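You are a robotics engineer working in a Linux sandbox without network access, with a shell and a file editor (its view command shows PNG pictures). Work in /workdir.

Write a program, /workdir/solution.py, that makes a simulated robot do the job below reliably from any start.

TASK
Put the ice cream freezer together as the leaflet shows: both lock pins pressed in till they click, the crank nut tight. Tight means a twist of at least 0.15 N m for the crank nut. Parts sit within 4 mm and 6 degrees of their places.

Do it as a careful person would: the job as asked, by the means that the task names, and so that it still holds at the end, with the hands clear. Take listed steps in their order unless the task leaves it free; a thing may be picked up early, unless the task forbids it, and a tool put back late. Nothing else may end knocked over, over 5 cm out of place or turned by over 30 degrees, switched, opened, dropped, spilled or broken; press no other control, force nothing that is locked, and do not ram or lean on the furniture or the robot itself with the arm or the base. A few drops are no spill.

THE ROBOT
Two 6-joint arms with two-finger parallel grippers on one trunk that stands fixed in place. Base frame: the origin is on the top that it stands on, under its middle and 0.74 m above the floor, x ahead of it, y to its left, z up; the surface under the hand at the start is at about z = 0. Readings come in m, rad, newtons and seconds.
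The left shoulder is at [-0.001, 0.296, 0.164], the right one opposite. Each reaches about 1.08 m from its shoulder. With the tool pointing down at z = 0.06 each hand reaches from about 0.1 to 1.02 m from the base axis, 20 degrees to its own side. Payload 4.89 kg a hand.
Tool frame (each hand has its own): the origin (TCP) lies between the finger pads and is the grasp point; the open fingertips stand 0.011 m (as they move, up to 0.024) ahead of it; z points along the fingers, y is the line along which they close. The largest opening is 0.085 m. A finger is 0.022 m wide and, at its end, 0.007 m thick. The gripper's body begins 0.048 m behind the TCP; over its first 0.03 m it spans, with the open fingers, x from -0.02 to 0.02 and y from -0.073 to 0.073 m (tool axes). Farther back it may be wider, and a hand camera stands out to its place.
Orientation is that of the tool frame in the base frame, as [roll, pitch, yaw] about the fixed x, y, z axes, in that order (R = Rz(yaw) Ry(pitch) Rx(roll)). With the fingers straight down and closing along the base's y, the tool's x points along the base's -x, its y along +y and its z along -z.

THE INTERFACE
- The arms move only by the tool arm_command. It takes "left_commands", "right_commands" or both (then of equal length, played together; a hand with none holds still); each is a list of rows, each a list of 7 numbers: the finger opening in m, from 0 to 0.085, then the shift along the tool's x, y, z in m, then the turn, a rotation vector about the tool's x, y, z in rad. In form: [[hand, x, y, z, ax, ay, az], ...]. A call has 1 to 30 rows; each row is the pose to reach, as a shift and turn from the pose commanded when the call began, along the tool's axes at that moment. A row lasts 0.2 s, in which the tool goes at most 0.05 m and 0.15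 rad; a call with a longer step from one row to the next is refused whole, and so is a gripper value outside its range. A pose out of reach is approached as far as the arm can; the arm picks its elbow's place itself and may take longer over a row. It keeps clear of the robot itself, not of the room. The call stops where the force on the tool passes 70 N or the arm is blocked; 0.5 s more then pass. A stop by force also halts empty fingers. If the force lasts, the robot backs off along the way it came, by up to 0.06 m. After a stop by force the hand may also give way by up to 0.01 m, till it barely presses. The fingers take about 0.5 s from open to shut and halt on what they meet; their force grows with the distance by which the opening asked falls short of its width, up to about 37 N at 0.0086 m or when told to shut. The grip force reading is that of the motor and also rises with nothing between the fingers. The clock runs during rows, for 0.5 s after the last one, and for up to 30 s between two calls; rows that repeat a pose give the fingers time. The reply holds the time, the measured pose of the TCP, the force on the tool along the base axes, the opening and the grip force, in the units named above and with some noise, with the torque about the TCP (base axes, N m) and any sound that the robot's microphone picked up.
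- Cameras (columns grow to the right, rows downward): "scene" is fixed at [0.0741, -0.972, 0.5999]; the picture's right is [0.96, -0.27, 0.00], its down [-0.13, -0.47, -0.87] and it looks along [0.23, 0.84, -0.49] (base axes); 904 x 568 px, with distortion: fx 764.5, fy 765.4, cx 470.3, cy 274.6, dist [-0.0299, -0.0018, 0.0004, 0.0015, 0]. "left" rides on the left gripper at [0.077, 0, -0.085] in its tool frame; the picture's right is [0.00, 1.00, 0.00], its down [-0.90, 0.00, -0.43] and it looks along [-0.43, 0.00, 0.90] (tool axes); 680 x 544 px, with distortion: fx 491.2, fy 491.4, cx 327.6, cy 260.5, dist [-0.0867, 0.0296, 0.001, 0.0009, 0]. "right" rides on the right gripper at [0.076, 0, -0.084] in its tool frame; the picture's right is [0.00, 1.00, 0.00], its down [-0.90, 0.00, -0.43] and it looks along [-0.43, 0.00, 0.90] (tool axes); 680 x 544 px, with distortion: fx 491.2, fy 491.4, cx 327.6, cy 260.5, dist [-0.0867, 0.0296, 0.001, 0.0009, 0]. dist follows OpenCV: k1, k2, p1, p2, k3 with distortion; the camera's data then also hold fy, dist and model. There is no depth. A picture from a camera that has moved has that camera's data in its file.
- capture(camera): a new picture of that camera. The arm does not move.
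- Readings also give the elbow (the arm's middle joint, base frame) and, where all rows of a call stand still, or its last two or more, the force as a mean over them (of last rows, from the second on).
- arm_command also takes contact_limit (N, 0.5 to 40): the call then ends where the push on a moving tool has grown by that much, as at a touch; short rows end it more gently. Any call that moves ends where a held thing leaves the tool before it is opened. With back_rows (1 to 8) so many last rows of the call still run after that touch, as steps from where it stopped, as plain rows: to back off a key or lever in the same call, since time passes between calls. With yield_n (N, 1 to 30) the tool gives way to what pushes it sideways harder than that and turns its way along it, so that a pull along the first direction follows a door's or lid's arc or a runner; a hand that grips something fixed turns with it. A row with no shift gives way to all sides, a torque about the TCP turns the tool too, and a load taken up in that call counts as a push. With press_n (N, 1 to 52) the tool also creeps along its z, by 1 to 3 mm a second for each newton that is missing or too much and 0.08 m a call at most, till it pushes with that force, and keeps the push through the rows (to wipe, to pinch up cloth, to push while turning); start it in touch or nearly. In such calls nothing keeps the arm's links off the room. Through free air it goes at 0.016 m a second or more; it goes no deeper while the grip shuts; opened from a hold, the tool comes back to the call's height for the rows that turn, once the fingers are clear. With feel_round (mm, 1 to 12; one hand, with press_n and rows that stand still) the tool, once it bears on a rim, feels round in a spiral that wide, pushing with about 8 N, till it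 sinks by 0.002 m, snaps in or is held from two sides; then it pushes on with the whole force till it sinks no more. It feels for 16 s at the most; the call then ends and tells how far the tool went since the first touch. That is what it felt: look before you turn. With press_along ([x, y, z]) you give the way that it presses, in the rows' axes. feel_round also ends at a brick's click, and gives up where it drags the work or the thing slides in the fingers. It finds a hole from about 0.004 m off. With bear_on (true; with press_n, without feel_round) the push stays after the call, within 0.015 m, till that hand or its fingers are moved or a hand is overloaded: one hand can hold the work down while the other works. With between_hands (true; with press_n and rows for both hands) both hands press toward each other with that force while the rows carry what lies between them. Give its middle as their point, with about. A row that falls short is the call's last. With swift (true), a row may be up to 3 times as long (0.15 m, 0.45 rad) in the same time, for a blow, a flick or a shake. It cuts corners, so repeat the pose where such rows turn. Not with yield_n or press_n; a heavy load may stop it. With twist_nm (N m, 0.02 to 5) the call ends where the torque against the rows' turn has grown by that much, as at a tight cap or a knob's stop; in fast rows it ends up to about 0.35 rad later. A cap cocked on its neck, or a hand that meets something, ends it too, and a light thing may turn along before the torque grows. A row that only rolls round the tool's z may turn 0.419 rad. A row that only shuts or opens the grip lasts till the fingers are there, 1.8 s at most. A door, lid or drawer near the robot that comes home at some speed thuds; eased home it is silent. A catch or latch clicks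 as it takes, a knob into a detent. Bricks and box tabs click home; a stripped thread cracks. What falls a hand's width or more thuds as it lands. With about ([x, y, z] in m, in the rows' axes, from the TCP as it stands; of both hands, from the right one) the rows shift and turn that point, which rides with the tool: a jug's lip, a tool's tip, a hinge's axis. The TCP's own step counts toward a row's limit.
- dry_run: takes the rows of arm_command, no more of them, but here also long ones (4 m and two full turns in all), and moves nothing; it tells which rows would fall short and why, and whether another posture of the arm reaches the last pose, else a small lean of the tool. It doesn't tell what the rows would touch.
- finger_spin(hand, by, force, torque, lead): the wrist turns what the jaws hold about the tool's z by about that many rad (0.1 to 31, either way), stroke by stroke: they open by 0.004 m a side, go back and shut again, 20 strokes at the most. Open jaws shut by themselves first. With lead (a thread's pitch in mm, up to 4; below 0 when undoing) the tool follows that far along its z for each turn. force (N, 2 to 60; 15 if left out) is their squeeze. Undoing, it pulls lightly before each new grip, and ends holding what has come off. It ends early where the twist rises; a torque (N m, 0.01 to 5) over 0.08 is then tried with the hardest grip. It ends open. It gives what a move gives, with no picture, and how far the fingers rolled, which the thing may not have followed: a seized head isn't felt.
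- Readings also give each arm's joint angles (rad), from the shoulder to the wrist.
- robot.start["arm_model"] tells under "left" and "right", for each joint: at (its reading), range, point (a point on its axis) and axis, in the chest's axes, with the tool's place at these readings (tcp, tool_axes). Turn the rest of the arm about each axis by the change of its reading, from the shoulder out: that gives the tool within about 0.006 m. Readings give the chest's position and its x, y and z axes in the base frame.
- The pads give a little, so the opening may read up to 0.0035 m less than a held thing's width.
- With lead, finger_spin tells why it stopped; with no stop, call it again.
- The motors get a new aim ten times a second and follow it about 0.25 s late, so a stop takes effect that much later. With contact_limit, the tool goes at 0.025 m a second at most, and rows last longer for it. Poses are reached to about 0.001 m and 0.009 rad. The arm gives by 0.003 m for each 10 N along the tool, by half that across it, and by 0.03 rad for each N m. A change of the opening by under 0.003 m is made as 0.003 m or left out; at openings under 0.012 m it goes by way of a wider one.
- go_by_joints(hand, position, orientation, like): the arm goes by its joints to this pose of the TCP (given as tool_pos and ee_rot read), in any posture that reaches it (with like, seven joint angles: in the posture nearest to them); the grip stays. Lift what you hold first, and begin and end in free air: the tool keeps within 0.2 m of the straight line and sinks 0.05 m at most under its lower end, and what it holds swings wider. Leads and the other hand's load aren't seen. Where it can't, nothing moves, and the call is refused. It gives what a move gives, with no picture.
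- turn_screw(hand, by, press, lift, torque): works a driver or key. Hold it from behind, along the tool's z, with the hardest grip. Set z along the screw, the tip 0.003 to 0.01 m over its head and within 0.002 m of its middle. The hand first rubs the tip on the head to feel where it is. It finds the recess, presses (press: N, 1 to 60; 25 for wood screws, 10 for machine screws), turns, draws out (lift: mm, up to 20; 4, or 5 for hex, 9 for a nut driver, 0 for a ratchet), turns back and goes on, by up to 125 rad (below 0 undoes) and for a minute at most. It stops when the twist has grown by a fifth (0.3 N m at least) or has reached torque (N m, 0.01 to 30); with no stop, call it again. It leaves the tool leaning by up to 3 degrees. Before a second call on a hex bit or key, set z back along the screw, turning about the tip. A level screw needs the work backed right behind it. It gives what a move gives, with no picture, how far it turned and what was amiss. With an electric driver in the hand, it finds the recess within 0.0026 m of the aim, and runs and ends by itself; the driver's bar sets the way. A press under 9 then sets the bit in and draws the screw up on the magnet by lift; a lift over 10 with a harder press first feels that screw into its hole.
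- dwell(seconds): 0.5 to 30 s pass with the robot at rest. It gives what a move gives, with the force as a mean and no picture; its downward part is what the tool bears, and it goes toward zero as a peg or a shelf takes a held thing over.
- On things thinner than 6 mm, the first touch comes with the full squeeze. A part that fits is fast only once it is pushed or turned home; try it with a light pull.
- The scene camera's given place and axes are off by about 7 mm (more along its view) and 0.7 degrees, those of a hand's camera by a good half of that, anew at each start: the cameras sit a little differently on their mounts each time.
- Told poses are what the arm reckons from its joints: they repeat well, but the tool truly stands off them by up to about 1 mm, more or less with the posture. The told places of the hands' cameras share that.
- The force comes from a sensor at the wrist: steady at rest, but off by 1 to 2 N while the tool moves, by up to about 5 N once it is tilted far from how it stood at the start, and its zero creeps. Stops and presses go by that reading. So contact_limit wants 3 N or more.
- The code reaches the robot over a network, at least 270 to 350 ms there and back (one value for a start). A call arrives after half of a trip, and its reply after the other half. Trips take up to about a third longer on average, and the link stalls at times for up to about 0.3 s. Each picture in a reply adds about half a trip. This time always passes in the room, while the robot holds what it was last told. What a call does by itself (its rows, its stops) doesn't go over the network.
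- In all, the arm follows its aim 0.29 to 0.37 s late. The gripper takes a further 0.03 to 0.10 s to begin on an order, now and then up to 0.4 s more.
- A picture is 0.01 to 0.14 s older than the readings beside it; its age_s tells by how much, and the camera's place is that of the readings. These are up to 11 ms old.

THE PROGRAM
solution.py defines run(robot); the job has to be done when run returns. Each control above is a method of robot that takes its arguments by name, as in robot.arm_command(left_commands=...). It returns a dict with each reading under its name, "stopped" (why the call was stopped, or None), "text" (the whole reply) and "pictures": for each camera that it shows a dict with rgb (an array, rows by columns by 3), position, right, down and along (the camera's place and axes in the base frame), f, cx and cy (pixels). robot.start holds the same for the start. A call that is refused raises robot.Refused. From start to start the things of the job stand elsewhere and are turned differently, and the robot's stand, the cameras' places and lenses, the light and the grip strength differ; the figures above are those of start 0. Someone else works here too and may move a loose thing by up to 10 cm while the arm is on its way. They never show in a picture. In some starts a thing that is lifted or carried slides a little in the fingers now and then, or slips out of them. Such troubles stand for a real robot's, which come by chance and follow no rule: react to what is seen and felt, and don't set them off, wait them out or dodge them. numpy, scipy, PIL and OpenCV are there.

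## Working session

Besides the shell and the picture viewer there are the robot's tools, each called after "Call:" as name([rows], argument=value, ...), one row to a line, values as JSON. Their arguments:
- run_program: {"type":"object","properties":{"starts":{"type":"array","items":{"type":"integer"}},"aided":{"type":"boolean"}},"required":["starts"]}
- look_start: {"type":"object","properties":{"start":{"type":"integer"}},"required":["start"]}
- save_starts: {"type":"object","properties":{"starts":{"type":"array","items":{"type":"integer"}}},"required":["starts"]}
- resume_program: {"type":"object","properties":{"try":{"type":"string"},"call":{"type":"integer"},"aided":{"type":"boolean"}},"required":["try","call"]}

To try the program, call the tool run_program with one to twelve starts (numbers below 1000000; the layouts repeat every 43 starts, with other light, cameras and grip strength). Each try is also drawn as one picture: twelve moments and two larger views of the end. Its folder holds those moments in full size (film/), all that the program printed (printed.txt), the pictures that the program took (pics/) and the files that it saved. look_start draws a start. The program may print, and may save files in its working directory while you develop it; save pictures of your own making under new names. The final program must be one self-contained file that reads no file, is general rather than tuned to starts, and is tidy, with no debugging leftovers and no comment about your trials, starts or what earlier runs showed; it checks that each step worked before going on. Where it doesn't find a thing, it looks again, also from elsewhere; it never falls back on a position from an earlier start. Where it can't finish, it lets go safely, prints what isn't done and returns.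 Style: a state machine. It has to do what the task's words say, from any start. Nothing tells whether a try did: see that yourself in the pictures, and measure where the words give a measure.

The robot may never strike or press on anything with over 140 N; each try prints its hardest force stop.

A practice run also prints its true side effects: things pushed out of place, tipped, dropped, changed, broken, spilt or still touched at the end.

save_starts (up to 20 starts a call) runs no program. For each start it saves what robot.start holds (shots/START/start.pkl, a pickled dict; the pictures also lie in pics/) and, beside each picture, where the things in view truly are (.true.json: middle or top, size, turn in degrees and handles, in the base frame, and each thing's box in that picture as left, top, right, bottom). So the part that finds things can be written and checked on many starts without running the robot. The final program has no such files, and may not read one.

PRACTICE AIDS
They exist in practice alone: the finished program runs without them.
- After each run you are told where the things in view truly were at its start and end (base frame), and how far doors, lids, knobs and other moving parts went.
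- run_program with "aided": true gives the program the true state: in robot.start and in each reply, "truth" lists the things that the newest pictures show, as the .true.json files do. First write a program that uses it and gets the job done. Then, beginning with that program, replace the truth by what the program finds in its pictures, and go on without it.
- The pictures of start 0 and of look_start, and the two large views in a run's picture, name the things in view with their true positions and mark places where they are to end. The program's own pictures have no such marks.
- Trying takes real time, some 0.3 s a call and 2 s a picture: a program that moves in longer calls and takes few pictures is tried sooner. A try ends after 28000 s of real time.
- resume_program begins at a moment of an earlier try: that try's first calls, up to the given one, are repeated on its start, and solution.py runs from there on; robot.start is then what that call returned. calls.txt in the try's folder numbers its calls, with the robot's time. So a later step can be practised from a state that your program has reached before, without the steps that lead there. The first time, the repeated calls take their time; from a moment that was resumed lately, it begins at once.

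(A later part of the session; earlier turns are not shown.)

```bash
cd /workdir && ls && wc -l src/*.py && cat build.sh && ls runs | tail -5
```

```text
__pycache__
build.sh
dev
pics
runs
shots
solution.py
src
start0
  210 src/a_geometry.py
  212 src/b_parts.py
  168 src/c_arm.py
  241 src/d_motion.py
  159 src/e_vision.py
  133 src/f_search.py
  266 src/g_plan.py
  555 src/h_job.py
 1944 total
#!/bin/sh
cd /workdir && cat src/[a-z]_*.py > solution.py
[ "$1" = dev ] && cat dev/debug.py >> solution.py
python -m pyflakes solution.py 2>/dev/null; python -m py_compile solution.py
030_start3
031_start3
032_start68
033_start68
034_start68
```

```bash
cd /workdir && cat src/a_geometry.py src/b_parts.py src/c_arm.py
```

```text
"""Assemble the ice cream freezer with two arms and their hand cameras.

The parts are known as simple solids with edges and colours. These models are
matched to pictures, both on the table and in the fingers, and they also serve
to keep the arms clear of everything. The job itself is the state machine in
the class Job. Lengths are in metres, except in the part models (millimetres).
"""
import copy
import itertools
from dataclasses import dataclass, field
from enum import Enum
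from functools import cached_property

import cv2
import numpy as np
from scipy import ndimage
from scipy.sparse.csgraph import dijkstra
from scipy.spatial.transform import Rotation

MM = 1e-3
DEG = np.pi / 180
UP = np.array([0.0, 0.0, 1.0])


class Trouble(Exception):
    """A step did not go as it should."""


class NoWay(Trouble):
    """An arm cannot get to where it should."""


class Lost(Trouble):
    """A thing is not where it should be."""


# --------------------------------------------------------------------- frames

def frame(position=(0, 0, 0), turn=(0, 0, 0)):
    """A 4 x 4 pose from a position and a rotation vector."""
    pose = np.eye(4)
    pose[:3, :3] = cv2.Rodrigues(np.array(turn, float))[0]
    pose[:3, 3] = position
    return pose


def shift(x=0.0, y=0.0, z=0.0):
    return frame((x, y, z))


def yawed(angle):
    return frame(turn=(0, 0, angle))


def pitched(angle):
    return frame(turn=(0, angle, 0))


def inverse(pose):
    return np.linalg.inv(pose)


def mapped(pose, points):
    """Points given in a frame, as seen from outside it."""
    return np.asarray(points) @ pose[:3, :3].T + pose[:3, 3]


def turn_of(pose):
    return Rotation.from_matrix(pose[:3, :3]).as_rotvec()


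def heading(pose):
    """The turn of a pose about the vertical, read from its y axis."""
    return np.arctan2(-pose[0, 1], pose[1, 1])


def lean(pose):
    """The angle between a pose's z axis and the vertical."""
    return np.arccos(np.clip(pose[2, 2], -1, 1))


def wrapped(angle, period=2 * np.pi):
    return (angle + period / 2) % period - period / 2


def unit(vectors):
    return vectors / np.maximum(np.linalg.norm(vectors, axis=-1, keepdims=True), 1e-12)


def ramp(value, zero, one):
    return np.clip((value - zero) / (one - zero), 0, 1)


def blend(first, last, share):
    """The pose a share of the way along the straight line between two poses."""
    step = inverse(first) @ last
    return first @ frame(step[:3, 3] * share, turn_of(step) * share)


HAND_DOWN = pitched(np.pi)


# --------------------------------------------------------------------- solids

@dataclass(eq=False)
class Solid:
    """A box with these half sizes or, with a hole radius, a ring about its z axis."""
    pose: np.ndarray
    half: np.ndarray
    hole: float = None

    def placed(self, pose):
        return Solid(pose @ self.pose, self.half, self.hole)

    def local(self, points):
        return (points - self.pose[:3, 3]) @ self.pose[:3, :3]

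    def distance(self, points):
        """Signed distance of points from the surface."""
        p = self.local(points)
        if self.hole is None:
            excess = np.abs(p) - self.half
        else:
            radius = np.hypot(p[:, 0], p[:, 1])
            across = radius - self.half[0]
            if self.hole:
                across = np.maximum(across, self.hole - radius)
            excess = np.stack([across, np.abs(p[:, 2]) - self.half[2]], 1)
        return np.linalg.norm(np.maximum(excess, 0), axis=1) + np.minimum(excess.max(1), 0)

    def hides(self, eye, points):
        """Which points the solid hides from the eye; grazing rays pass."""
        start = self.local(eye)
        way = self.local(points) - start
        way[np.abs(way) < 1e-9] = 1e-9
        half = self.half - 0.3 * MM
        ends = np.stack([(-half - start) / way, (half - start) / way])
        near = np.maximum(ends.min(0).max(1), 0)
        far = np.minimum(ends.max(0).min(1), 1 - 1.2 * MM / np.linalg.norm(way, axis=1))
        if self.hole is None:
            return near < far
        closest = -(way[:, :2] @ start[:2]) / (way[:, :2] ** 2).sum(1)
        least, first, last = (np.linalg.norm(start[:2] + way[:, :2] * t[:, None], axis=1)
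                              for t in (np.clip(closest, near, far), near, far))
        return (near < far) & (least < half[0]) & (np.maximum(first, last) > self.hole + 0.3 * MM)

    def skin(self, step):
        """Points on the surface, about a step apart."""
        x, y, z = (np.linspace(-h, h, int(np.ceil(2 * h / step)) + 1) for h in self.half)
        if self.hole is None:
            points = np.stack(np.meshgrid(x, y, z), -1).reshape(-1, 3)
            points = points[(np.abs(points) > self.half - 1e-9).any(1)]
        else:
            angles = np.linspace(0, 2 * np.pi, max(12, 3 * len(x)), endpoint=False)
            points = np.array([(self.half[0] * np.cos(a), self.half[0] * np.sin(a), h)
                               for a in angles for h in z])
        return mapped(self.pose, points)


def box(x0, x1, y0, y1, z0, z1):
    """A box between these bounds (mm)."""
    low, high = np.array([x0, y0, z0]) * MM, np.array([x1, y1, z1]) * MM
    return Solid(frame((low + high) / 2), np.abs(high - low) / 2)


def ring(radius, z0, z1, hole=0, x=0):
    """An upright cylinder, perhaps with a bore (mm)."""
    return Solid(shift(x * MM, 0, (z0 + z1) / 2 * MM),
                 np.array([radius, radius, (z1 - z0) / 2]) * MM, hole * MM)


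def rod(start, end, radius):
    """A cylinder between two points (m)."""
    start, end = np.asarray(start, float), np.asarray(end, float)
    way = unit(end - start)
    axis = np.cross(UP, way) + (1e-9, 0, 0)
    pose = frame((start + end) / 2, unit(axis) * np.arccos(np.clip(way[2], -1, 1)))
    return Solid(pose, np.array([radius, radius, np.linalg.norm(end - start) / 2]), 0.0)


def placed(solids, pose):
    return [solid.placed(pose) for solid in solids]


def gaps(solids, points, horizon=0.12):
    """Distance of each point from the nearest solid, as far as the horizon."""
    flat = points.reshape(-1, 3)
    result = np.full(len(flat), horizon)
    low, high = flat.min(0) - horizon, flat.max(0) + horizon
    for solid in solids:
        middle, reach = solid.pose[:3, 3], np.abs(solid.pose[:3, :3]) @ solid.half
        if (middle + reach > low).all() and (middle - reach < high).all():
            near = np.flatnonzero((np.abs(flat - middle) < reach + horizon).all(1))
            result[near] = np.minimum(result[near], solid.distance(flat[near]))
    return result.reshape(points.shape[:-1])


def hidden(solids, eye, points):
    """Which points lie behind any of the solids, seen from the eye."""
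    result = np.zeros(len(points), bool)
    sight = unit(points - eye)
    for solid in solids:
        way = solid.pose[:3, 3] - eye
        spare = way @ way - solid.half @ solid.half
        near = np.flatnonzero(~result & (sight @ way > (np.sqrt(spare) if spare > 0 else -np.inf)))
        if len(near):
            result[near] = solid.hides(eye, points[near])
    return result


# ---------------------------------------------------------------- part models

def circle(radius, z, count, x=0, y=0):
    """Points and tangents of a level circle (mm)."""
    angles = (np.arange(count) + 0.5) * 2 * np.pi / count
    cos, sin, zero = np.cos(angles), np.sin(angles), np.zeros(count)
    points = np.stack([x + radius * cos, y + radius * sin, z + zero], 1)
    return points * MM, np.stack([-sin, cos, zero], 1)


def line(start, end, count):
    """Points and tangents of a straight edge (mm)."""
    start, end = np.array(start, float), np.array(end, float)
    shares = (np.arange(count)[:, None] + 0.5) / count
    return (start + (end - start) * shares) * MM, np.tile(unit(end - start), (count, 1))


def fourfold(start, end, count):
    """A straight edge with its mirror images in x and y."""
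    signs = [np.array([x, y, 1]) for x in (1, -1) for y in (1, -1)]
    return [line(sign * start, sign * end, count) for sign in signs]


def lobes(z, count):
    """The outline of the nut's knob with its eight lobes."""
    def at(angles):
        radius = 14.4 - 0.52 * np.cos(8 * angles)
        return np.stack([radius * np.cos(angles), radius * np.sin(angles), z + 0 * angles], 1) * MM
    angles = (np.arange(count) + 0.5) * 2 * np.pi / count
    return at(angles), unit(at(angles + 0.01) - at(angles - 0.01))


def silhouette(bar, eye, rounding=0.8 * MM):
    """Points and tangents of the outline that an unturned box with rounded edges shows to the eye."""
    middle, half = bar.pose[:3, 3], bar.half - rounding
    points, tangents = [np.empty((0, 3))], [np.empty((0, 3))]
    for axis, signs in itertools.product(range(3), itertools.product((1, -1), repeat=2)):
        outward, tangent = np.insert(signs, axis, 0), np.eye(3)[axis]
        sight = eye - middle - outward * half
        if np.delete(sight * outward, axis).prod() < 0:
            normal = unit(np.cross(tangent, sight))
            count = int(np.sqrt(half[axis] / MM) * 1.3)
            along = (2 * np.arange(count)[:, None] + 1 - count) / count * half[axis] * tangent
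            points.append(middle + outward * half + np.sign(normal @ outward) * rounding * normal + along)
            tangents.append(np.tile(tangent, (count, 1)))
    return np.vstack(points), np.vstack(tangents)


def spots(*curves):
    return np.vstack([points for points, _ in curves])


@dataclass(eq=False)
class Model:
    """What a kind of thing looks like, in its own frame with z up from its foot."""
    name: str
    solids: list
    edges: list                                  # sharp edges
    colours: dict                                # points that show each colour
    flanks: list = field(default_factory=list)   # round walls: x, r0, z0, r1, z1, count
    bars: list = field(default_factory=list)     # boxes with rounded edges
    period: float = 2 * np.pi                    # its symmetry about z; 0 if round
    rests: tuple = ((0, 0),)                     # ways to lie: lean (degrees), height (mm)

    @cached_property
    def radius(self):
        return np.linalg.norm(self.outline(UP)[0][:, :2], axis=1).max()

    @staticmethod
    def resting(tilt, height):
        return shift(z=height * MM) @ pitched(tilt * DEG)

    def outline(self, eye):
        """Points and tangents of the edges, with the outlines of flanks and bars as seen from the eye."""
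        curves = self.edges + [silhouette(bar, eye) for bar in self.bars]
        for x, r0, z0, r1, z1, count in self.flanks:
            dx, dy, dz = eye / MM - (x, 0, z0)
            cosine = (r0 + (r1 - r0) / (z1 - z0) * dz) / max(np.hypot(dx, dy), 1e-6)
            if abs(cosine) < 0.9:
                for angle in np.arctan2(dy, dx) + np.arccos(cosine) * np.array([1, -1]):
                    cos, sin = np.cos(angle), np.sin(angle)
                    curves.append(line((x + r0 * cos, r0 * sin, z0),
                                       (x + r1 * cos, r1 * sin, z1), count))
        return np.vstack([c[0] for c in curves]), np.vstack([c[1] for c in curves])


TUB = Model(
    'tub',
    solids=[ring(83, 0, 16), ring(86, 16, 55, 74), ring(90, 55, 100, 78), ring(93.2, 100, 134.8, 82)]
    + [part for s in (1, -1) for part in (
        box(86 * s, 113.8 * s, -21, 21, 132, 175.7), box(88 * s, 99 * s, -12, 12, 85, 132),
        box(86 * s, 114 * s, 17, 21.7, 176, 186.4), box(86 * s, 114 * s, -21.7, -17, 176, 186.4))],
    edges=[circle(93.2, 134.8, 48), circle(83.7, 134.8, 48), circle(4.5, 175.7, 16, 100),
           circle(4.5, 175.7, 16, -100), *fourfold((113.8, 1, 175.7), (113.8, 15, 175.7), 4),
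           *fourfold((86, 1, 175.7), (86, 15, 175.7), 4), *fourfold((88, 21.7, 186.4), (112, 21.7, 186.4), 6)],
    colours={'wood': spots(circle(88.5, 135, 28))[[1, 2, 3, 5, 8, 10, 11, 12, 15, 16, 17, 19, 22, 24, 25, 26]],
             'green': spots(*fourfold((90, 10, 176), (110, 10, 176), 3))},
    period=np.pi)

CAN = Model(
    'cream can',
    solids=[ring(45.9, 0, 4), ring(45.9, 4, 128, 42.7)],
    edges=[circle(45.9, 128, 48), circle(42.7, 128, 48)],
    flanks=[(0, 45.9, 10, 45.9, 120, 8)],
    colours={'edged': spots(circle(44.5, 128, 24)), 'not edged': spots(circle(28, 128, 8), circle(62, 128, 8))},
    period=0)

BLADES = [box(-41, 41, -3.3, 3.3, 0, 9.8), box(-3.3, 3.3, -40.8, 40.8, 0, 9.8),
          box(-1.9, 1.9, -27.7, 27.7, 28.5, 37.5), box(-1.9, 1.9, -27.7, 27.7, 60.5, 69.8),
          box(29, 41, -3.2, 3.2, 9, 91.5), box(-41, -29, -3.2, 3.2, 9, 91.5), box(-39.7, 39.7, -2.6, 2.6, 92.3, 99.7)]

DASHER = Model(
    'dasher',
    solids=[ring(5.9, 0, 184.6), ring(3.9, 184.6, 207.7)] + BLADES,
    edges=[circle(3, 207.7, 16), circle(5.3, 184.6, 12)],
    flanks=[(0, 5.9, 104, 5.9, 182, 14), (0, 3.9, 187, 3.9, 206, 8)],
    bars=BLADES,
    colours={'edged': spots(line((0, 0, 100), (0, 0, 205), 6), line((-40, 0, 96), (40, 0, 96), 6),
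                            line((0, -28, 66), (0, 28, 66), 4), line((0, -41, 7), (0, 41, 7), 4)),
             'not edged': spots(circle(30, 190, 8), circle(68, 50, 8))},
    period=np.pi)

LID = Model(
    'lid',
    solids=[ring(49.9, 0, 8, 47), ring(49.9, 8, 12, 6.6), ring(15.7, 12, 29.9, 6.6)],
    edges=[circle(49.9, 12, 48), circle(49.9, 0, 48), circle(15.7, 29.9, 32), circle(6.6, 29.9, 24)],
    flanks=[(0, 15.8, 13, 15.8, 29, 4)],
    colours={'blue': spots(circle(42, 12, 16), circle(11, 30, 4)), 'not blue': spots(circle(62, 12, 12))},
    period=0)

BRIDGE = Model(
    'bridge',
    solids=[box(20, 114, -16, 16, 0, 11.9), box(-114, -20, -16, 16, 0, 11.9), ring(24.9, 0, 17.4, 10.5),
            box(24, 80, -3, 3, 12, 17), box(-80, -24, -3, 3, 12, 17)],
    edges=[*fourfold((28, 15.9, 11.9), (112, 15.9, 11.9), 10), *fourfold((28, 15.9, 0), (112, 15.9, 0), 6),
           *fourfold((113.9, 1, 11.9), (113.9, 15, 11.9), 4), circle(24.9, 17.4, 32), circle(10.5, 17.4, 24),
           circle(5.2, 11.9, 16, 100), circle(5.2, 11.9, 16, -100)],
    colours={'green': spots(*fourfold((25, 10, 12), (112, 10, 12), 5), circle(19, 18, 8))},
    period=np.pi)

PIN = Model(
    'lock pin',
    solids=[ring(2.1, -25, -21), ring(4, -21, 0), ring(8.9, 0, 2.7), ring(10.9, 2.7, 15.2), ring(7, 15.2, 19.5)],
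    edges=[circle(6.4, 19.4, 20), circle(10.9, 15.2, 28), circle(10.9, 2.7, 28), circle(8.9, -0.1, 20),
           circle(2.1, -25.1, 8)],
    flanks=[(0, 10.9, 3.5, 10.9, 14.5, 6), (0, 4, -20, 4, -1, 10), (0, 10.9, 15.2, 6.4, 19.4, 3)],
    colours={'red': spots(circle(6, 5, 4), circle(6, 14, 4))},
    period=0, rests=((90, 11),))

BUSH = Model(
    'bush',
    solids=[ring(9.6, 0, 14.4, 6.4), ring(14.9, 14.4, 23, 6.4)],
    edges=[circle(14.5, 23, 36), circle(6.4, 23, 24), circle(14.9, 14.4, 36), circle(9.1, 0, 24),
           circle(6.4, 0, 24)],
    flanks=[(0, 14.9, 15, 14.9, 22, 5), (0, 9.6, 2, 9.6, 13.5, 5)],
    colours={'brass': spots(circle(10, 15, 12)), 'not brass': spots(circle(28, 15, 12))},
    period=0, rests=((0, 0), (180, 23), (69, 8.7), (90, 15)))

LEVER = box(10, 85, -7.8, 7.8, 0.3, 8.3)

CRANK = Model(
    'crank',
    solids=[ring(12.6, 0, 14.1, 4.2), LEVER, ring(11.6, 8, 45, x=75), ring(7.5, 45, 52, x=75)],
    edges=[circle(12.6, 14.1, 36), circle(12.6, 0, 24), circle(4.2, 14.1, 20), circle(7, 52, 16, 75)],
    flanks=[(0, 12.6, 1, 12.6, 13, 4), (75, 11.4, 20, 11.8, 42, 4)],
    bars=[LEVER],
    colours={'green': spots(circle(9, 12, 6), line((15, 0, 6), (55, 0, 6), 6)),
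             'not green': spots(circle(4, 45, 4, 75), circle(4, 8, 2, -22))})

NUT = Model(
    'crank nut',
    solids=[ring(8.7, 0, 12.9), ring(14.1, 12.9, 22), ring(7, 22, 24)],
    edges=[lobes(22, 64), lobes(12.9, 64), circle(8.7, 0, 20)],
    flanks=[(0, 8.7, 1, 8.7, 10, 3)],
    colours={'dark': spots(circle(8, 17, 8)), 'not dark': spots(circle(26, 17, 12))},
    period=np.pi / 4)

HOLDER = Model(
    'pin holder',
    solids=[box(-90, 90, -25, 25, 0, 30)],
    edges=[*fourfold((2, 25, 30), (88, 25, 30), 8), *fourfold((90, 2, 30), (90, 23, 30), 4),
           *fourfold((2, 25, 0), (88, 25, 0), 4), circle(5.5, 30, 16)],
    colours={'brown': spots(*fourfold((0, 19, 30), (95, 19, 30), 5))},
    period=np.pi)


def on_panel(across, up):
    """A point of the leaflet's slanted face, from its lower edge's middle (mm)."""
    return across, -97 + up * np.cos(61 * DEG), 3 + up * np.sin(61 * DEG)


LEAFLET = Model(
    'leaflet',
    solids=[box(-210, 210, 0, 306, -8, 0).placed(frame(np.array(on_panel(0, 0)) * MM, (61 * DEG, 0, 0))),
            box(-210, 210, -60, 97, 0, 4), box(-150, 150, 20, 97, 0, 150)],
    edges=[*(line(on_panel(x, 5), on_panel(x, 300), 20) for x in (-209.5, 209.5)),
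           *(line(on_panel(-195, up), on_panel(195, up), 24) for up in (1.5, 98, 186, 274)),
           *(line(on_panel(x, 102), on_panel(x, 270), 12) for x in (-100, 0, 100)),
           *(line(on_panel(x, 14), on_panel(x, 94), 6) for x in (-100, 50))],
    colours={'edged': MM * np.array([on_panel(*place) for place in (
                 (-25, 50), (125, 50), (-150, 55), (-50, 128), (50, 128), (150, 128), (-50, 220), (50, 220),
                 *((across, 6) for across in range(-180, 181, 60)))]),
             'not edged': MM * np.array([on_panel(*place) for place in (
                 (-78, 50), (27, 50), (68, 30), (185, 30), (-13, 155), (18, 155), (-13, 225), (118, 250))])})

FINGERS = Model(
    'open fingers',
    solids=[],
    edges=[edge for y in (-42.55, 42.55) for edge in (
        line((10.9, y * 1.035, 7.86), (10.9, y, 7.86), 4), line((8, y, 11.2), (-8, y, 11.2), 10),
        line((-10.9, y, 6), (-10.9, y, -23), 16))],
    colours={})


# ----------------------------------------------------------------------- room

@dataclass(eq=False)
class Thing:
    model: Model
    pose: np.ndarray

    @property
    def position(self):
        return self.pose[:3, 3]

    def solids(self):
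        return placed(self.model.solids, self.pose)

    def outline(self, eye):
        points, tangents = self.model.outline(mapped(inverse(self.pose), eye))
        return mapped(self.pose, points), tangents @ self.pose[:3, :3].T


def carried(before, after, pose):
    """A pose that has come along with a thing, as far as the thing's symmetry lets one tell."""
    model = before.model
    if not model.period or model.period < np.pi:
        axis = np.cross(before.pose[:3, 2], after.pose[:3, 2])
        turn = unit(axis) * np.arccos(np.clip(before.pose[:3, 2] @ after.pose[:3, 2], -1, 1))
    else:
        turn = UP * wrapped(heading(after.pose) - heading(before.pose), model.period)
    return frame(after.position, turn) @ frame(-before.position) @ pose


def displacement(before, after):
    """How far any edge of a thing has moved."""
    points = before.outline(UP)[0]
    return np.linalg.norm(mapped(carried(before, after, np.eye(4)), points) - points, axis=1).max()


class Room:
    """Everything that the arms have to keep clear of."""
    POLE = [ring(52, 0, 42), box(-105, 72, -32, 32, 0, 107), rod((0, 0, 0.1), (-0.14, 0, 0.64), 0.019),
            box(-330, -30, -90, 90, 620, 950)]

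    def __init__(self):
        self.things = []
        self.arms = []
        self.left_wall, self.front_wall = 640, 790
        self.unseen = [box(140, 790, -700, 640, 0, 70), box(285, 790, -700, 640, 0, 275),
                       box(150, 285, -100, 640, 0, 215)]

    def solids(self, without=()):
        return [solid for thing in self.things if thing not in without for solid in thing.solids()]

    def obstacles(self, without=()):
        walls = [box(-900, 1200, self.left_wall, 1200, 0, 1500),
                 box(self.front_wall, 1200, -1200, 1200, 0, 330)]
        return walls + self.unseen + self.solids(without)

    def all_of(self, model):
        return [thing for thing in self.things if thing.model is model]


# ------------------------------------------------------------ an arm's geometry

OPEN = 0.085
PAD = 0.011
LINK_RADII = np.array([62, 60, 54, 58, 42, 42, 42, 42]) * MM
LINK_POINTS = [0, 4, 12, 4, 12, 5, 4, 5]


def fingertip(width):
    """How far the fingertips stand ahead of the TCP at an opening."""
    return 0.0109 + np.sqrt(0.057 ** 2 - (width / 2 - 0.0052) ** 2) - np.sqrt(0.057 ** 2 - 0.0373 ** 2)


def hand_balls(width):
    """Balls (x, y, z, radius) that cover the gripper and its camera, in the tool frame."""
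    tip, pad, spread = fingertip(width) / MM, width / 2 / MM, width / OPEN
    joint = np.array([pad + 25.7, tip - 51])
    knuckle = np.array([55 + 7 * spread, -63 - 24 * spread])
    side = [(x, pad + y, tip - z, 0) for x in (-11, -4, 4, 11) for y in (0, 7.5) for z in (0, 7, 16, 30)]
    for x in (-1, 1):
        side += [(7 * x, pad + 8.5, tip - 13, 5), (7 * x, pad + 14, tip - 30, 7), (13 * x, *joint, 8),
                 (13 * x, *(joint + (13, -77)) / 2, 7), (20 * x, 25, -48, 0), (20 * x, 4, -48, 0),
                 (10 * x, 4, -48, 0)]
    side += [(0, *knuckle, 14), (0, *(joint + knuckle) / 2, 14), (0, 22, -74, 26), (0, 1, -48, 0)]
    body = [(0, 0, -92, 42), (50, 0, -115, 28), (85, 0, -102, 36)]
    return np.vstack([side, np.array(side) * (1, -1, 1, 1), body]) * MM


def hand_solids(width):
    """The gripper and its camera as boxes, in the tool frame."""
    tip, pad = fingertip(width) / MM, width / 2 / MM
    return [box(-38, 38, -40, 40, -142, -78), box(-20, 20, -70, 70, -95, -48)] + [
        part for s in (1, -1) for part in (
            box(-11.3, 11.3, s * pad, s * (pad + 8), tip - 38, tip + 0.3),
            box(-14, 14, s * (pad + 5), s * (pad + 14), tip - 38, tip - 5),
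            box(-14, 14, s * (pad + 5), s * (pad + 24), tip - 45, tip - 19),
            box(-21, 21, s * (pad / 2 + 4), s * (pad + 35), -52, tip - 41))]


def link_gaps(points, links, radii):
    """Distance of points (n, k, 3) from the nearest of some capsules (n, m, 2, 3)."""
    result = np.inf
    for (start, end), radius in zip(links.transpose(1, 2, 0, 3), radii):
        way, offsets = (end - start)[:, None], points - start[:, None]
        share = np.clip((offsets * way).sum(-1) / (way * way).sum(-1), 0, 1)
        result = np.minimum(result, np.linalg.norm(offsets - share[..., None] * way, axis=-1) - radius)
    return result


class Linkage:
    """Kinematics of one arm with its elbow up, for many postures at once."""

    def __init__(self, start, name):
        model = start['arm_model'][name]
        self.side = 1 if name == 'left' else -1
        self.shoulder = np.array(model['point'][0]) + start['chest position']
        self.limits = np.delete(np.array(model['range']), 2, 0) + (0.07, -0.07)
        self.limits[2], self.limits[4] = (0.4, 2.74), (0.4, 2.7)

    def compass(self, bearing):
        """Level unit vectors: ahead along the arm, to its left, and toward its wrist's side."""
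        ahead = np.stack([np.cos(bearing), np.sin(bearing), 0 * bearing], 1)
        left = np.cross(UP, ahead)
        return ahead, left, -self.side * left

    def chain(self, joints):
        """The tool poses (n, 4, 4) and the links' axes (n, 8, 2, 3) for postures (n, 6)."""
        pan, lift, bend, nod, swing, roll = np.atleast_2d(joints).T[:, :, None]
        ahead, left, inward = self.compass(-self.side * pan[:, 0])
        shoulder = self.shoulder + 0 * ahead
        elbow = shoulder + 0.007 * inward + 0.425 * (np.sin(lift) * ahead + np.cos(lift) * UP)
        first = elbow + 0.392 * (np.sin(lift + bend) * ahead + np.cos(lift + bend) * UP)
        out = np.cos(lift + bend - nod) * ahead - np.sin(lift + bend - nod) * UP
        second = first + 0.127 * inward
        third = second + 0.1 * out
        z = np.sin(swing) * np.cross(left, out) + np.cos(swing) * inward
        x = self.side * np.sin(roll) * np.cross(z, out) - np.cos(roll) * out
        tools = np.tile(np.eye(4), (len(x), 1, 1))
        tools[:, :3] = np.stack([x, np.cross(z, x), z, third + 0.242 * z], 2)
        links = [(shoulder * (1, 1, 0), shoulder + 0.02 * UP),
                 (shoulder + 0.038 * inward, shoulder + 0.158 * inward),
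                 (shoulder + 0.138 * inward, elbow + 0.131 * inward),
                 (elbow + 0.02 * inward, elbow + 0.14 * inward), (elbow, first),
                 (first - 0.013 * inward, second), (second - 0.01 * out, third),
                 (third - 0.02 * z, third + 0.12 * z)]
        return tools, np.array(links).transpose(2, 0, 1, 3)

    def solve(self, tools):
        """The postures (n, 6) for tool poses; NaN where there is none."""
        tools = np.reshape(tools, (-1, 4, 4))
        x, z = tools[:, :3, 0], tools[:, :3, 2]
        wrist = tools[:, :3, 3] - 0.242 * z - self.shoulder
        with np.errstate(invalid='ignore', divide='ignore'):
            bearing = (np.arctan2(wrist[:, 1], wrist[:, 0])
                       + self.side * np.arcsin(0.134 / np.hypot(wrist[:, 0], wrist[:, 1])))
            ahead, left, inward = self.compass(bearing)
            swing = np.arccos((z * inward).sum(1))
            out = unit(np.cross(z, left))
            dip = np.arctan2(-out[:, 2], (out * ahead).sum(1))
            far, high = (wrist * ahead).sum(1) - 0.1 * np.cos(dip), wrist[:, 2] + 0.1 * np.sin(dip)
            bend = np.arccos((far ** 2 + high ** 2 - 0.425 ** 2 - 0.392 ** 2) / (2 * 0.425 * 0.392))
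            lift = np.arctan2(far, high) - np.arctan2(0.392 * np.sin(bend), 0.425 + 0.392 * np.cos(bend))
            roll = np.arctan2(self.side * (x * np.cross(z, out)).sum(1), -(x * out).sum(1))
        joints = np.stack([-self.side * bearing, lift, bend, lift + bend - dip, swing, roll], 1)
        joints[~((joints > self.limits[:, 0]) & (joints < self.limits[:, 1])).all(1)] = np.nan
        return joints
```

```bash
cd /workdir && cat src/d_motion.py src/e_vision.py
```

```text
# --------------------------------------------------------------------- motion

STIFFNESS = 2400    # N per m
TRAVEL_GAPS = np.array([0.02, 0.0])
JOINT_COSTS = np.array([0.5, 0.6, 0.45, 0.3, 0.25, 0.15])
CAMERA = frame((0.0768, 0, -0.0845), (0, -0.4457, 0)) @ yawed(np.pi / 2)
CAMERA_BODY = box(30, 115, -32, 32, -140, -72)


def eased(rows):
    """Shares of a way worth so many rows at full speed, starting and ending gently."""
    count = int(np.ceil(rows)) + 2
    speeds = np.minimum(np.minimum(np.arange(count) + 1, count - np.arange(count)), 3)
    return np.cumsum(speeds) / speeds.sum()


def rows_between(poses, step=0.035):
    """How many rows at full speed a way through these poses is worth."""
    shifts = np.linalg.norm(np.diff(poses[:, :3, 3], axis=0), axis=1)
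    cosines = ((poses[1:, :3, :3] * poses[:-1, :3, :3]).sum((1, 2)) - 1) / 2
    return max(shifts.max() / step, np.arccos(min(cosines.min(), 1)) / 0.11) * len(shifts)


def shortest_way(nodes, clear):
    """The shortest chain from the first posture to the second whose straight links are clear."""
    lengths = np.linalg.norm((nodes[:, None] - nodes) * JOINT_COSTS, axis=2)
    costs, checked = lengths + 0.15, set()
    for _ in range(200):
        before = dijkstra(costs, indices=0, return_predecessors=True)[1]
        if before[1] < 0:
            break
        path = [1]
        while path[0] != 0:
            path.insert(0, before[path[0]])
        for edge in zip(path, path[1:]):
            count = int(lengths[edge] / 0.01) + 2
            if edge not in checked and not clear(np.linspace(*nodes[list(edge)], count)).all():
                costs[edge] = costs[edge[::-1]] = np.inf
                break
            checked.add(edge)
        else:
            return nodes[path]
    return None


class Arm:
    """One arm: where it is, what it holds, and its ways of moving with care."""

    def __init__(self, robot, name, room):
        self.robot, self.name, self.room = robot, name, room
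        self.linkage = Linkage(robot.start, name)
        self.chance = np.random.default_rng(0)
        self.mount = CAMERA
        self.opening = OPEN
        self.held = self.hold = None
        self.read(robot.start)
        room.arms.append(self)

    @property
    def partner(self):
        return next(arm for arm in self.room.arms if arm is not self)

    def read(self, reply):
        self.tool = frame(reply[self.name + '_tool_pos'],
                          Rotation.from_euler('xyz', reply[self.name + '_ee_rot']).as_rotvec())
        self.joints = np.delete(reply[self.name + '_joint angles'], 2)
        self.width = reply[self.name + '_width']
        self.force = np.array(reply[self.name + '_ft_force'])
        self.torque = np.array(reply[self.name + '_torque'])
        if self.held:
            self.held.pose = self.tool @ self.hold

    def take(self, thing):
        self.held, self.hold = thing, inverse(self.tool) @ thing.pose

    @property
    def load(self):
        """The solids of what is held, in the tool frame."""
        return placed(self.held.model.solids, self.hold) if self.held else []

    def solids(self, joints=None, camera=True):
        """The arm and its hand as solids, as it stands or in another posture."""
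        tools, links = self.linkage.chain(self.joints if joints is None else joints)
        ends = unit(links[0, :, 1] - links[0, :, 0]) * LINK_RADII[:, None] * 0.9
        rods = [rod(start - end_cap, end + end_cap, radius)
                for (start, end), end_cap, radius in zip(links[0], ends, LINK_RADII)]
        return rods + placed(hand_solids(self.width) + [CAMERA_BODY] * camera,
                             self.tool if joints is None else tools[0])

    def clearances(self, joints, width, load=(), without=(), partner=None):
        """For postures, the least gaps (n, 2): to the room, and to spare from the robot itself.

        The load lists solids that ride with the tool; partner is the other arm's posture.
        """
        result = np.full((len(joints), 2), -1.0)
        valid = ~np.isnan(joints).any(1)
        if not valid.any():
            return result
        tools, links = self.linkage.chain(joints[valid])
        balls = np.vstack([hand_balls(width)] + [
            np.pad(solid.skin(0.014), ((0, 0), (0, 1))) for solid in load])
        hand = balls[:, :3] @ tools[:, :3, :3].transpose(0, 2, 1) + tools[:, None, :3, 3]
        spine = np.concatenate([
            np.linspace(links[:, link, 0], links[:, link, 1], count, axis=1)
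            for link, count in enumerate(LINK_POINTS)], 1)
        points = np.concatenate([hand, spine], 1)
        radii = np.r_[balls[:, 3], np.repeat(LINK_RADII, LINK_POINTS) + 0.008]
        table = points[..., 2] + np.minimum(5 * points[..., 2], 0.008) * (radii == 0)
        room = np.minimum(gaps(self.room.obstacles(without), points), table) - radii
        own = link_gaps(hand, links[:, :3], LINK_RADII[:3]) - balls[:, 3] - 0.04
        other = self.partner.solids(partner)
        others = np.minimum(gaps(Room.POLE + other[4:], points) - 0.015, gaps(other[:4], points) - 0.033) - radii
        result[valid] = np.stack([room.min(1), np.minimum(own.min(1), others.min(1))], 1)
        return result

    def present_clearances(self, joints):
        return self.clearances(joints, self.width, self.load, [self.held])

    def detours(self, ends):
        """Postures worth passing through on the way between two others."""
        tools = self.linkage.chain(ends)[0]
        outward = unit((tools[:, :3, 3] - self.linkage.shoulder) * (1, 1, 0))
        lifted = self.linkage.solve([frame(way * out + UP * rise) @ tool for tool, way in zip(tools, outward)
                                     for out in (0, 0.08) for rise in (0.06, 0.14, 0.24, 0.34)])
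        shares = self.chance.random((50, 1))
        mixed = ends[0] + (ends[1] - ends[0]) * shares
        dip = (mixed[:, 1] + mixed[:, 2] - mixed[:, 3]) * self.chance.random(50)
        mixed[:, 0] += self.chance.normal(0, 0.3, 50)
        mixed[:, 1] = self.chance.uniform(-0.6, 0.5, 50)
        mixed[:, 2] = self.chance.uniform(1.25, 1.95, 50) - mixed[:, 1]
        mixed[:, 3] = mixed[:, 1] + mixed[:, 2] - dip
        limits = self.linkage.limits
        return np.vstack([lifted[~np.isnan(lifted).any(1)], np.clip(mixed, limits[:, 0], limits[:, 1])])

    def route(self, goal):
        """Postures from here to a goal posture that are joined by clear, straight joint moves.

        Near its ends the way may be as tight as they are; it has to widen from there.
        """
        ends = np.array([self.joints, goal])
        places = self.linkage.chain(ends)[0][:, :3, 3]
        at_ends = self.present_clearances(ends) - 3 * MM
        if at_ends[1, 0] < -4 * MM:
            raise NoWay(f'the {self.name} arm has no room at its goal')
        for widening, enough in ((0.1, TRAVEL_GAPS), (0.02, (0.01, -0.01)), (0, (0.005, -0.02))):
            def clear(joints):
                away = np.linalg.norm(self.linkage.chain(joints)[0][:, None, :3, 3] - places, axis=2)
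                needed = np.minimum((at_ends + widening * away[..., None]).min(1), enough)
                return (self.present_clearances(joints) >= needed).all(1)
            nodes = self.detours(ends)
            way = shortest_way(np.vstack([ends, nodes[clear(nodes)]]), clear)
            if way is not None:
                return way
        raise NoWay(f'the {self.name} arm finds no clear way')

    def rows(self, poses):
        steps = inverse(self.tool) @ poses
        return [[self.opening, *step[:3, 3].tolist(), *turn_of(step).tolist()] for step in steps]

    def command(self, rows, **options):
        """Play rows; the reply updates both arms."""
        reply = self.robot.arm_command(**{self.name + '_commands': rows}, **options)
        for arm in self.room.arms:
            arm.read(reply)
        if self.held and 'left the tool' in (reply['stopped'] or ''):
            name, self.held = self.held.model.name, None
            raise Lost(f'the {name} slipped out of the fingers')
        return reply

    def follow(self, poses, **options):
        """Go through poses, a row each, if they are within reach."""
        rows = self.rows(poses)
        if 'every row is in reach' not in self.robot.dry_run(**{self.name + '_commands': rows})['text']:
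            raise NoWay(f'the {self.name} arm would fall short')
        reply = self.command(rows, **options)
        if reply['stopped'] and not options:
            raise Trouble(f'the {self.name} arm was stopped: {reply["stopped"]}')
        return reply

    def travel(self, goal):
        """Go to a tool pose or a posture, round everything that is in the way."""
        joints = goal if goal.ndim == 1 else self.linkage.solve(goal)[0]
        if np.isnan(joints).any():
            raise NoWay(f'the {self.name} arm cannot reach its goal')
        if np.abs(joints - self.joints).max() < 0.02:
            return
        for node in self.route(joints)[1:]:
            rows = rows_between(self.linkage.chain(np.linspace(self.joints, node, 12))[0])
            pieces = int(rows // 24) + 1
            for end in np.linspace(self.joints, node, pieces + 1)[1:]:
                postures = self.joints + (end - self.joints) * eased(rows / pieces)[:, None]
                self.follow(self.linkage.chain(postures)[0])

    def slide(self, goal, step=0.02, **options):
        """Go straight to a tool pose; tells whether a touch stopped it on the way."""
        rows = rows_between(np.array([self.tool, goal]), step)
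        shares = eased(min(rows, 27))
        return bool(self.follow(np.array([blend(self.tool, goal, s) for s in shares]), **options)['stopped'])

    def settle(self, goal, tolerance=0.35 * MM):
        """Go straight to a tool pose and make up for what is missed."""
        if rows_between(np.array([self.tool, goal]), 0.02) > 0.15:
            self.slide(goal)
        for _ in range(2):
            if np.linalg.norm((goal - self.tool)[:3, 3]) > tolerance:
                self.command(self.rows([goal] * 2))

    def grip(self, opening):
        """Open or shut the fingers and wait till they are there."""
        self.opening = float(opening)
        self.command([[self.opening] + [0] * 6] * 2)

    def roll(self, angle, back=0.0, **options):
        """Turn the tool about its own axis, after drawing it back a little."""
        turns = np.linspace(0, angle, int(abs(angle) / 0.35) + 2)
        self.command([[self.opening, 0, 0, -back, 0, 0, turn] for turn in turns], **options)

    def relax(self):
        """Give way till the hand no longer bears down on anything."""
        for _ in range(3):
            if self.force[2] > 4:
                self.command(self.rows([shift(z=(self.force[2] - 1) / STIFFNESS) @ self.tool] * 2))

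    def back_off(self, distance):
        """Draw the hand back along its fingers."""
        self.slide(self.tool @ shift(z=-distance))

    def parks(self):
        """Postures in which the arm stands drawn in and high, the handiest first."""
        postures = np.array([[pan, -0.45, 1.6, 1.15, np.pi / 2, pan / 2]
                             for pan in (-0.4, -0.15, 0.05, -1.0, -1.5, 0.5)])
        room = self.present_clearances(postures)[:, 0]
        return postures[room >= min(TRAVEL_GAPS[0], room.max())]

    def park(self):
        self.travel(self.parks()[0])

    def look(self):
        return View(self.robot.capture(camera=self.name)['pictures'][self.name], self)


# ------------------------------------------------------------------- pictures

def sampled(image, pixels):
    """An image's values at pixel positions (n, m, 2)."""
    return cv2.remap(image, pixels.astype(np.float32), None, cv2.INTER_LINEAR, borderMode=cv2.BORDER_REPLICATE)


class View:
    """A picture of a hand camera, with where it was taken from."""

    def __init__(self, picture, arm):
        axes = np.stack([picture[axis] for axis in ('right', 'down', 'along')], 1)
        self.arm = arm
        self.tool = frame(arm.tool[:3, 3], Rotation.from_matrix(axes @ CAMERA[:3, :3].T).as_rotvec())
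        self.lens = np.array([[picture['f'], 0, picture['cx']], [0, picture['fy'], picture['cy']], [0, 0, 1]])
        self.distortion = np.array(picture['dist'], float)
        self.image = picture['rgb'].astype(np.float32)
        self.size = np.array(self.image.shape[1::-1])
        self.robot = arm.solids(camera=False) + arm.partner.solids() + Room.POLE
        self.load = placed(arm.load, arm.tool)

    @property
    def pose(self):
        return self.tool @ self.arm.mount

    def project(self, points):
        """The pixels of points, and which of them lie in the picture."""
        local = mapped(inverse(self.pose), points)
        x, y = np.moveaxis(local[..., :2] / np.maximum(local[..., 2:], 1e-3), -1, 0)
        k1, k2, p1, p2, k3 = self.distortion
        square = np.minimum(x * x + y * y, 2)
        radial = 1 + square * (k1 + square * (k2 + square * k3))
        pixels = np.stack([x * radial + 2 * p1 * x * y + p2 * (square + 2 * x * x),
                           y * radial + 2 * p2 * x * y + p1 * (square + 2 * y * y)], -1)
        pixels = pixels * self.lens.diagonal()[:2] + self.lens[:2, 2]
        return pixels, (local[..., 2] > 0.02) & ((pixels > 3) & (pixels < self.size - 4)).all(-1)

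    def sights(self, step):
        """For a grid of pixels, the points where their rays meet the table or end far off."""
        grid = np.stack(np.meshgrid(*(np.arange(0.0, size, step) for size in self.size)), -1)
        plane = cv2.undistortPoints(grid.reshape(-1, 1, 2), self.lens, self.distortion).reshape(grid.shape)
        rays = np.dstack([plane, np.ones(grid.shape[:2])]) @ self.pose[:3, :3].T
        return self.pose[:3, 3] + rays * self.pose[2, 3] / np.maximum(-rays[..., 2:], 0.1)

    def shows(self, points, solids):
        """Which points are in the picture and behind neither the robot, its load, nor these solids."""
        inside = self.project(points)[1]
        if inside.any():
            inside[inside] = ~hidden(self.robot + self.load + solids, self.pose[:3, 3], points[inside])
        return inside

    def edges_across(self, pixels, tangents, reach):
        """Offsets (n, 5) along the normals of the clearest edges within reach, and how clear they are."""
        normals = tangents[:, ::-1] * (1, -1)
        offsets = np.arange(-np.ceil(reach) - 2, np.ceil(reach) + 2.1, 0.5)
        across = pixels[:, None] + normals[:, None] * offsets[:, None]
        profile = np.mean([sampled(self.image, across + tangents[:, None] * t) for t in (-1.5, 0, 1.5)], 0)
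        slope = np.linalg.norm(ndimage.gaussian_filter1d(profile, 1.4, axis=1, order=1), axis=2)
        contrast = slope / (ndimage.gaussian_filter1d(profile.mean(2), 3, axis=1) + 30)
        before, here, after = slope[:, 2:-4], slope[:, 3:-3], slope[:, 4:-2]
        peaks = np.where((here > before) & (here >= after), contrast[:, 3:-3], 0)
        exact = offsets[3:-3] + 0.25 * (before - after) / np.minimum(before + after - 2 * here, -1e-6)
        best = np.argsort(-peaks, 1)[:, :5]
        peaks = np.take_along_axis(peaks, best, 1) ** 2
        return np.take_along_axis(exact, best, 1), peaks / (peaks + 0.04 ** 2)


# -------------------------------------------------------------- matching edges

def freedom(across, up, tilt, spin):
    """How far a thing may be off (mm, degrees), as spreads of its six small motions."""
    return np.diag([across * MM, across * MM, up * MM, tilt * DEG, tilt * DEG, spin * DEG])


def edge_evidence(things, views, others, pivot, spread, widest):
    """For the visible edge points: how they move with the things, and the edges found near them."""
    solids = others + [solid for thing in things for solid in thing.solids()]
    found = []
    for view in views:
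        outlines = [thing.outline(view.pose[:3, 3]) for thing in things]
        points, tangents = (np.vstack(part) for part in zip(*outlines))
        seen = view.shows(points, solids)
        if seen.sum() < 6:
            continue
        points, tangents = points[seen], tangents[seen]
        pixels = view.project(points)[0]
        along = unit(view.project(points + 1e-4 * tangents)[0] - pixels)
        motions = spread[:3].T + np.cross(spread[3:].T, (points - pivot)[:, None])
        moves = (view.project(points[:, None] + 0.01 * motions)[0] - pixels[:, None]) / 0.01
        rates = (moves * (along[:, ::-1] * (1, -1))[:, None]).sum(2)
        reach = np.clip(2.5 * np.linalg.norm(rates, axis=1).max() * widest, 3, 45)
        found.append((rates, *view.edges_across(pixels, along, reach)))
    return [np.vstack(part) for part in zip(*found)]


def agreement(steps, rates, offsets, clearness, tolerance):
    """How well each found edge agrees with its edge point after each of some steps."""
    misses = offsets - (steps @ rates.T)[..., None]
    return clearness * np.exp(-0.5 * np.minimum((misses / tolerance) ** 2, 50))


@dataclass
class Match:
    share: float = 0.0   # of the visible edge points, how many lie on an edge
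    count: int = 0       # how many are visible

    @property
    def merit(self):
        return (self.share - 0.3) * self.count

    @property
    def trust(self):
        """The share, discounted where few points are visible."""
        return 0.3 + self.merit / (self.count + 20)


def fit(things, views, others, spread, blur=1.0, pivot=None):
    """Move things as one body, within the spread, till their edges lie on those in the pictures.

    Others are solids that may hide them; blur is how many pixels an edge may be off.
    """
    chance = np.random.default_rng(0)
    pivot = things[0].position.copy() if pivot is None else pivot
    gone = np.zeros(spread.shape[1])
    for widest in (1, 0.3, 0):
        evidence = edge_evidence(things, views, others, pivot, spread, widest)
        if not evidence:
            return Match()
        rates, offsets, _ = evidence
        coarse = max(np.linalg.norm(rates, axis=1).mean() * widest / 3, 1.3 * blur)
        steps = chance.normal(size=(300 if widest else 1, len(gone))) * widest
        steps[0] = 0
        steps = steps[np.argsort(-agreement(steps, *evidence, coarse).max(2).sum(1))[:10]]
        for tolerance in np.geomspace(coarse, 0.8 * blur, 8):
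            weights = agreement(steps, *evidence, tolerance)
            weights /= (weights.sum(2, keepdims=True) + 0.15) * max(tolerance, blur) ** 2
            normal = (rates.T * weights.sum(2)[:, None]) @ rates + np.eye(len(gone))
            steps = np.linalg.solve(normal, ((weights * offsets).sum(2) @ rates - gone)[..., None])[..., 0]
        scores = agreement(steps, *evidence, blur).max(2).sum(1)
        best = np.argmax(scores - 0.5 * ((steps + gone) ** 2).sum(1))
        motion = spread @ steps[best]
        for thing in things:
            thing.pose = frame(pivot + motion[:3], motion[3:]) @ frame(-pivot) @ thing.pose
        pivot, gone = pivot + motion[:3], gone + steps[best]
        match = Match(scores[best] / len(rates), len(rates))
    return match


def calibrate(arm, views):
    """Find where a hand's camera really sits, from where its open fingers appear."""
    view = copy.copy(views[0])
    view.image, view.robot = np.mean([other.image for other in views], 0), []
    fingers = Thing(FINGERS, view.tool.copy())
    eye = view.pose
    match = fit([fingers], [view], [], np.kron(np.eye(2), eye[:3, :3]) @ freedom(2.5, 6, 0.5, 0.5), 0.35)
    arm.mount = inverse(fingers.pose) @ eye
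    return match
```

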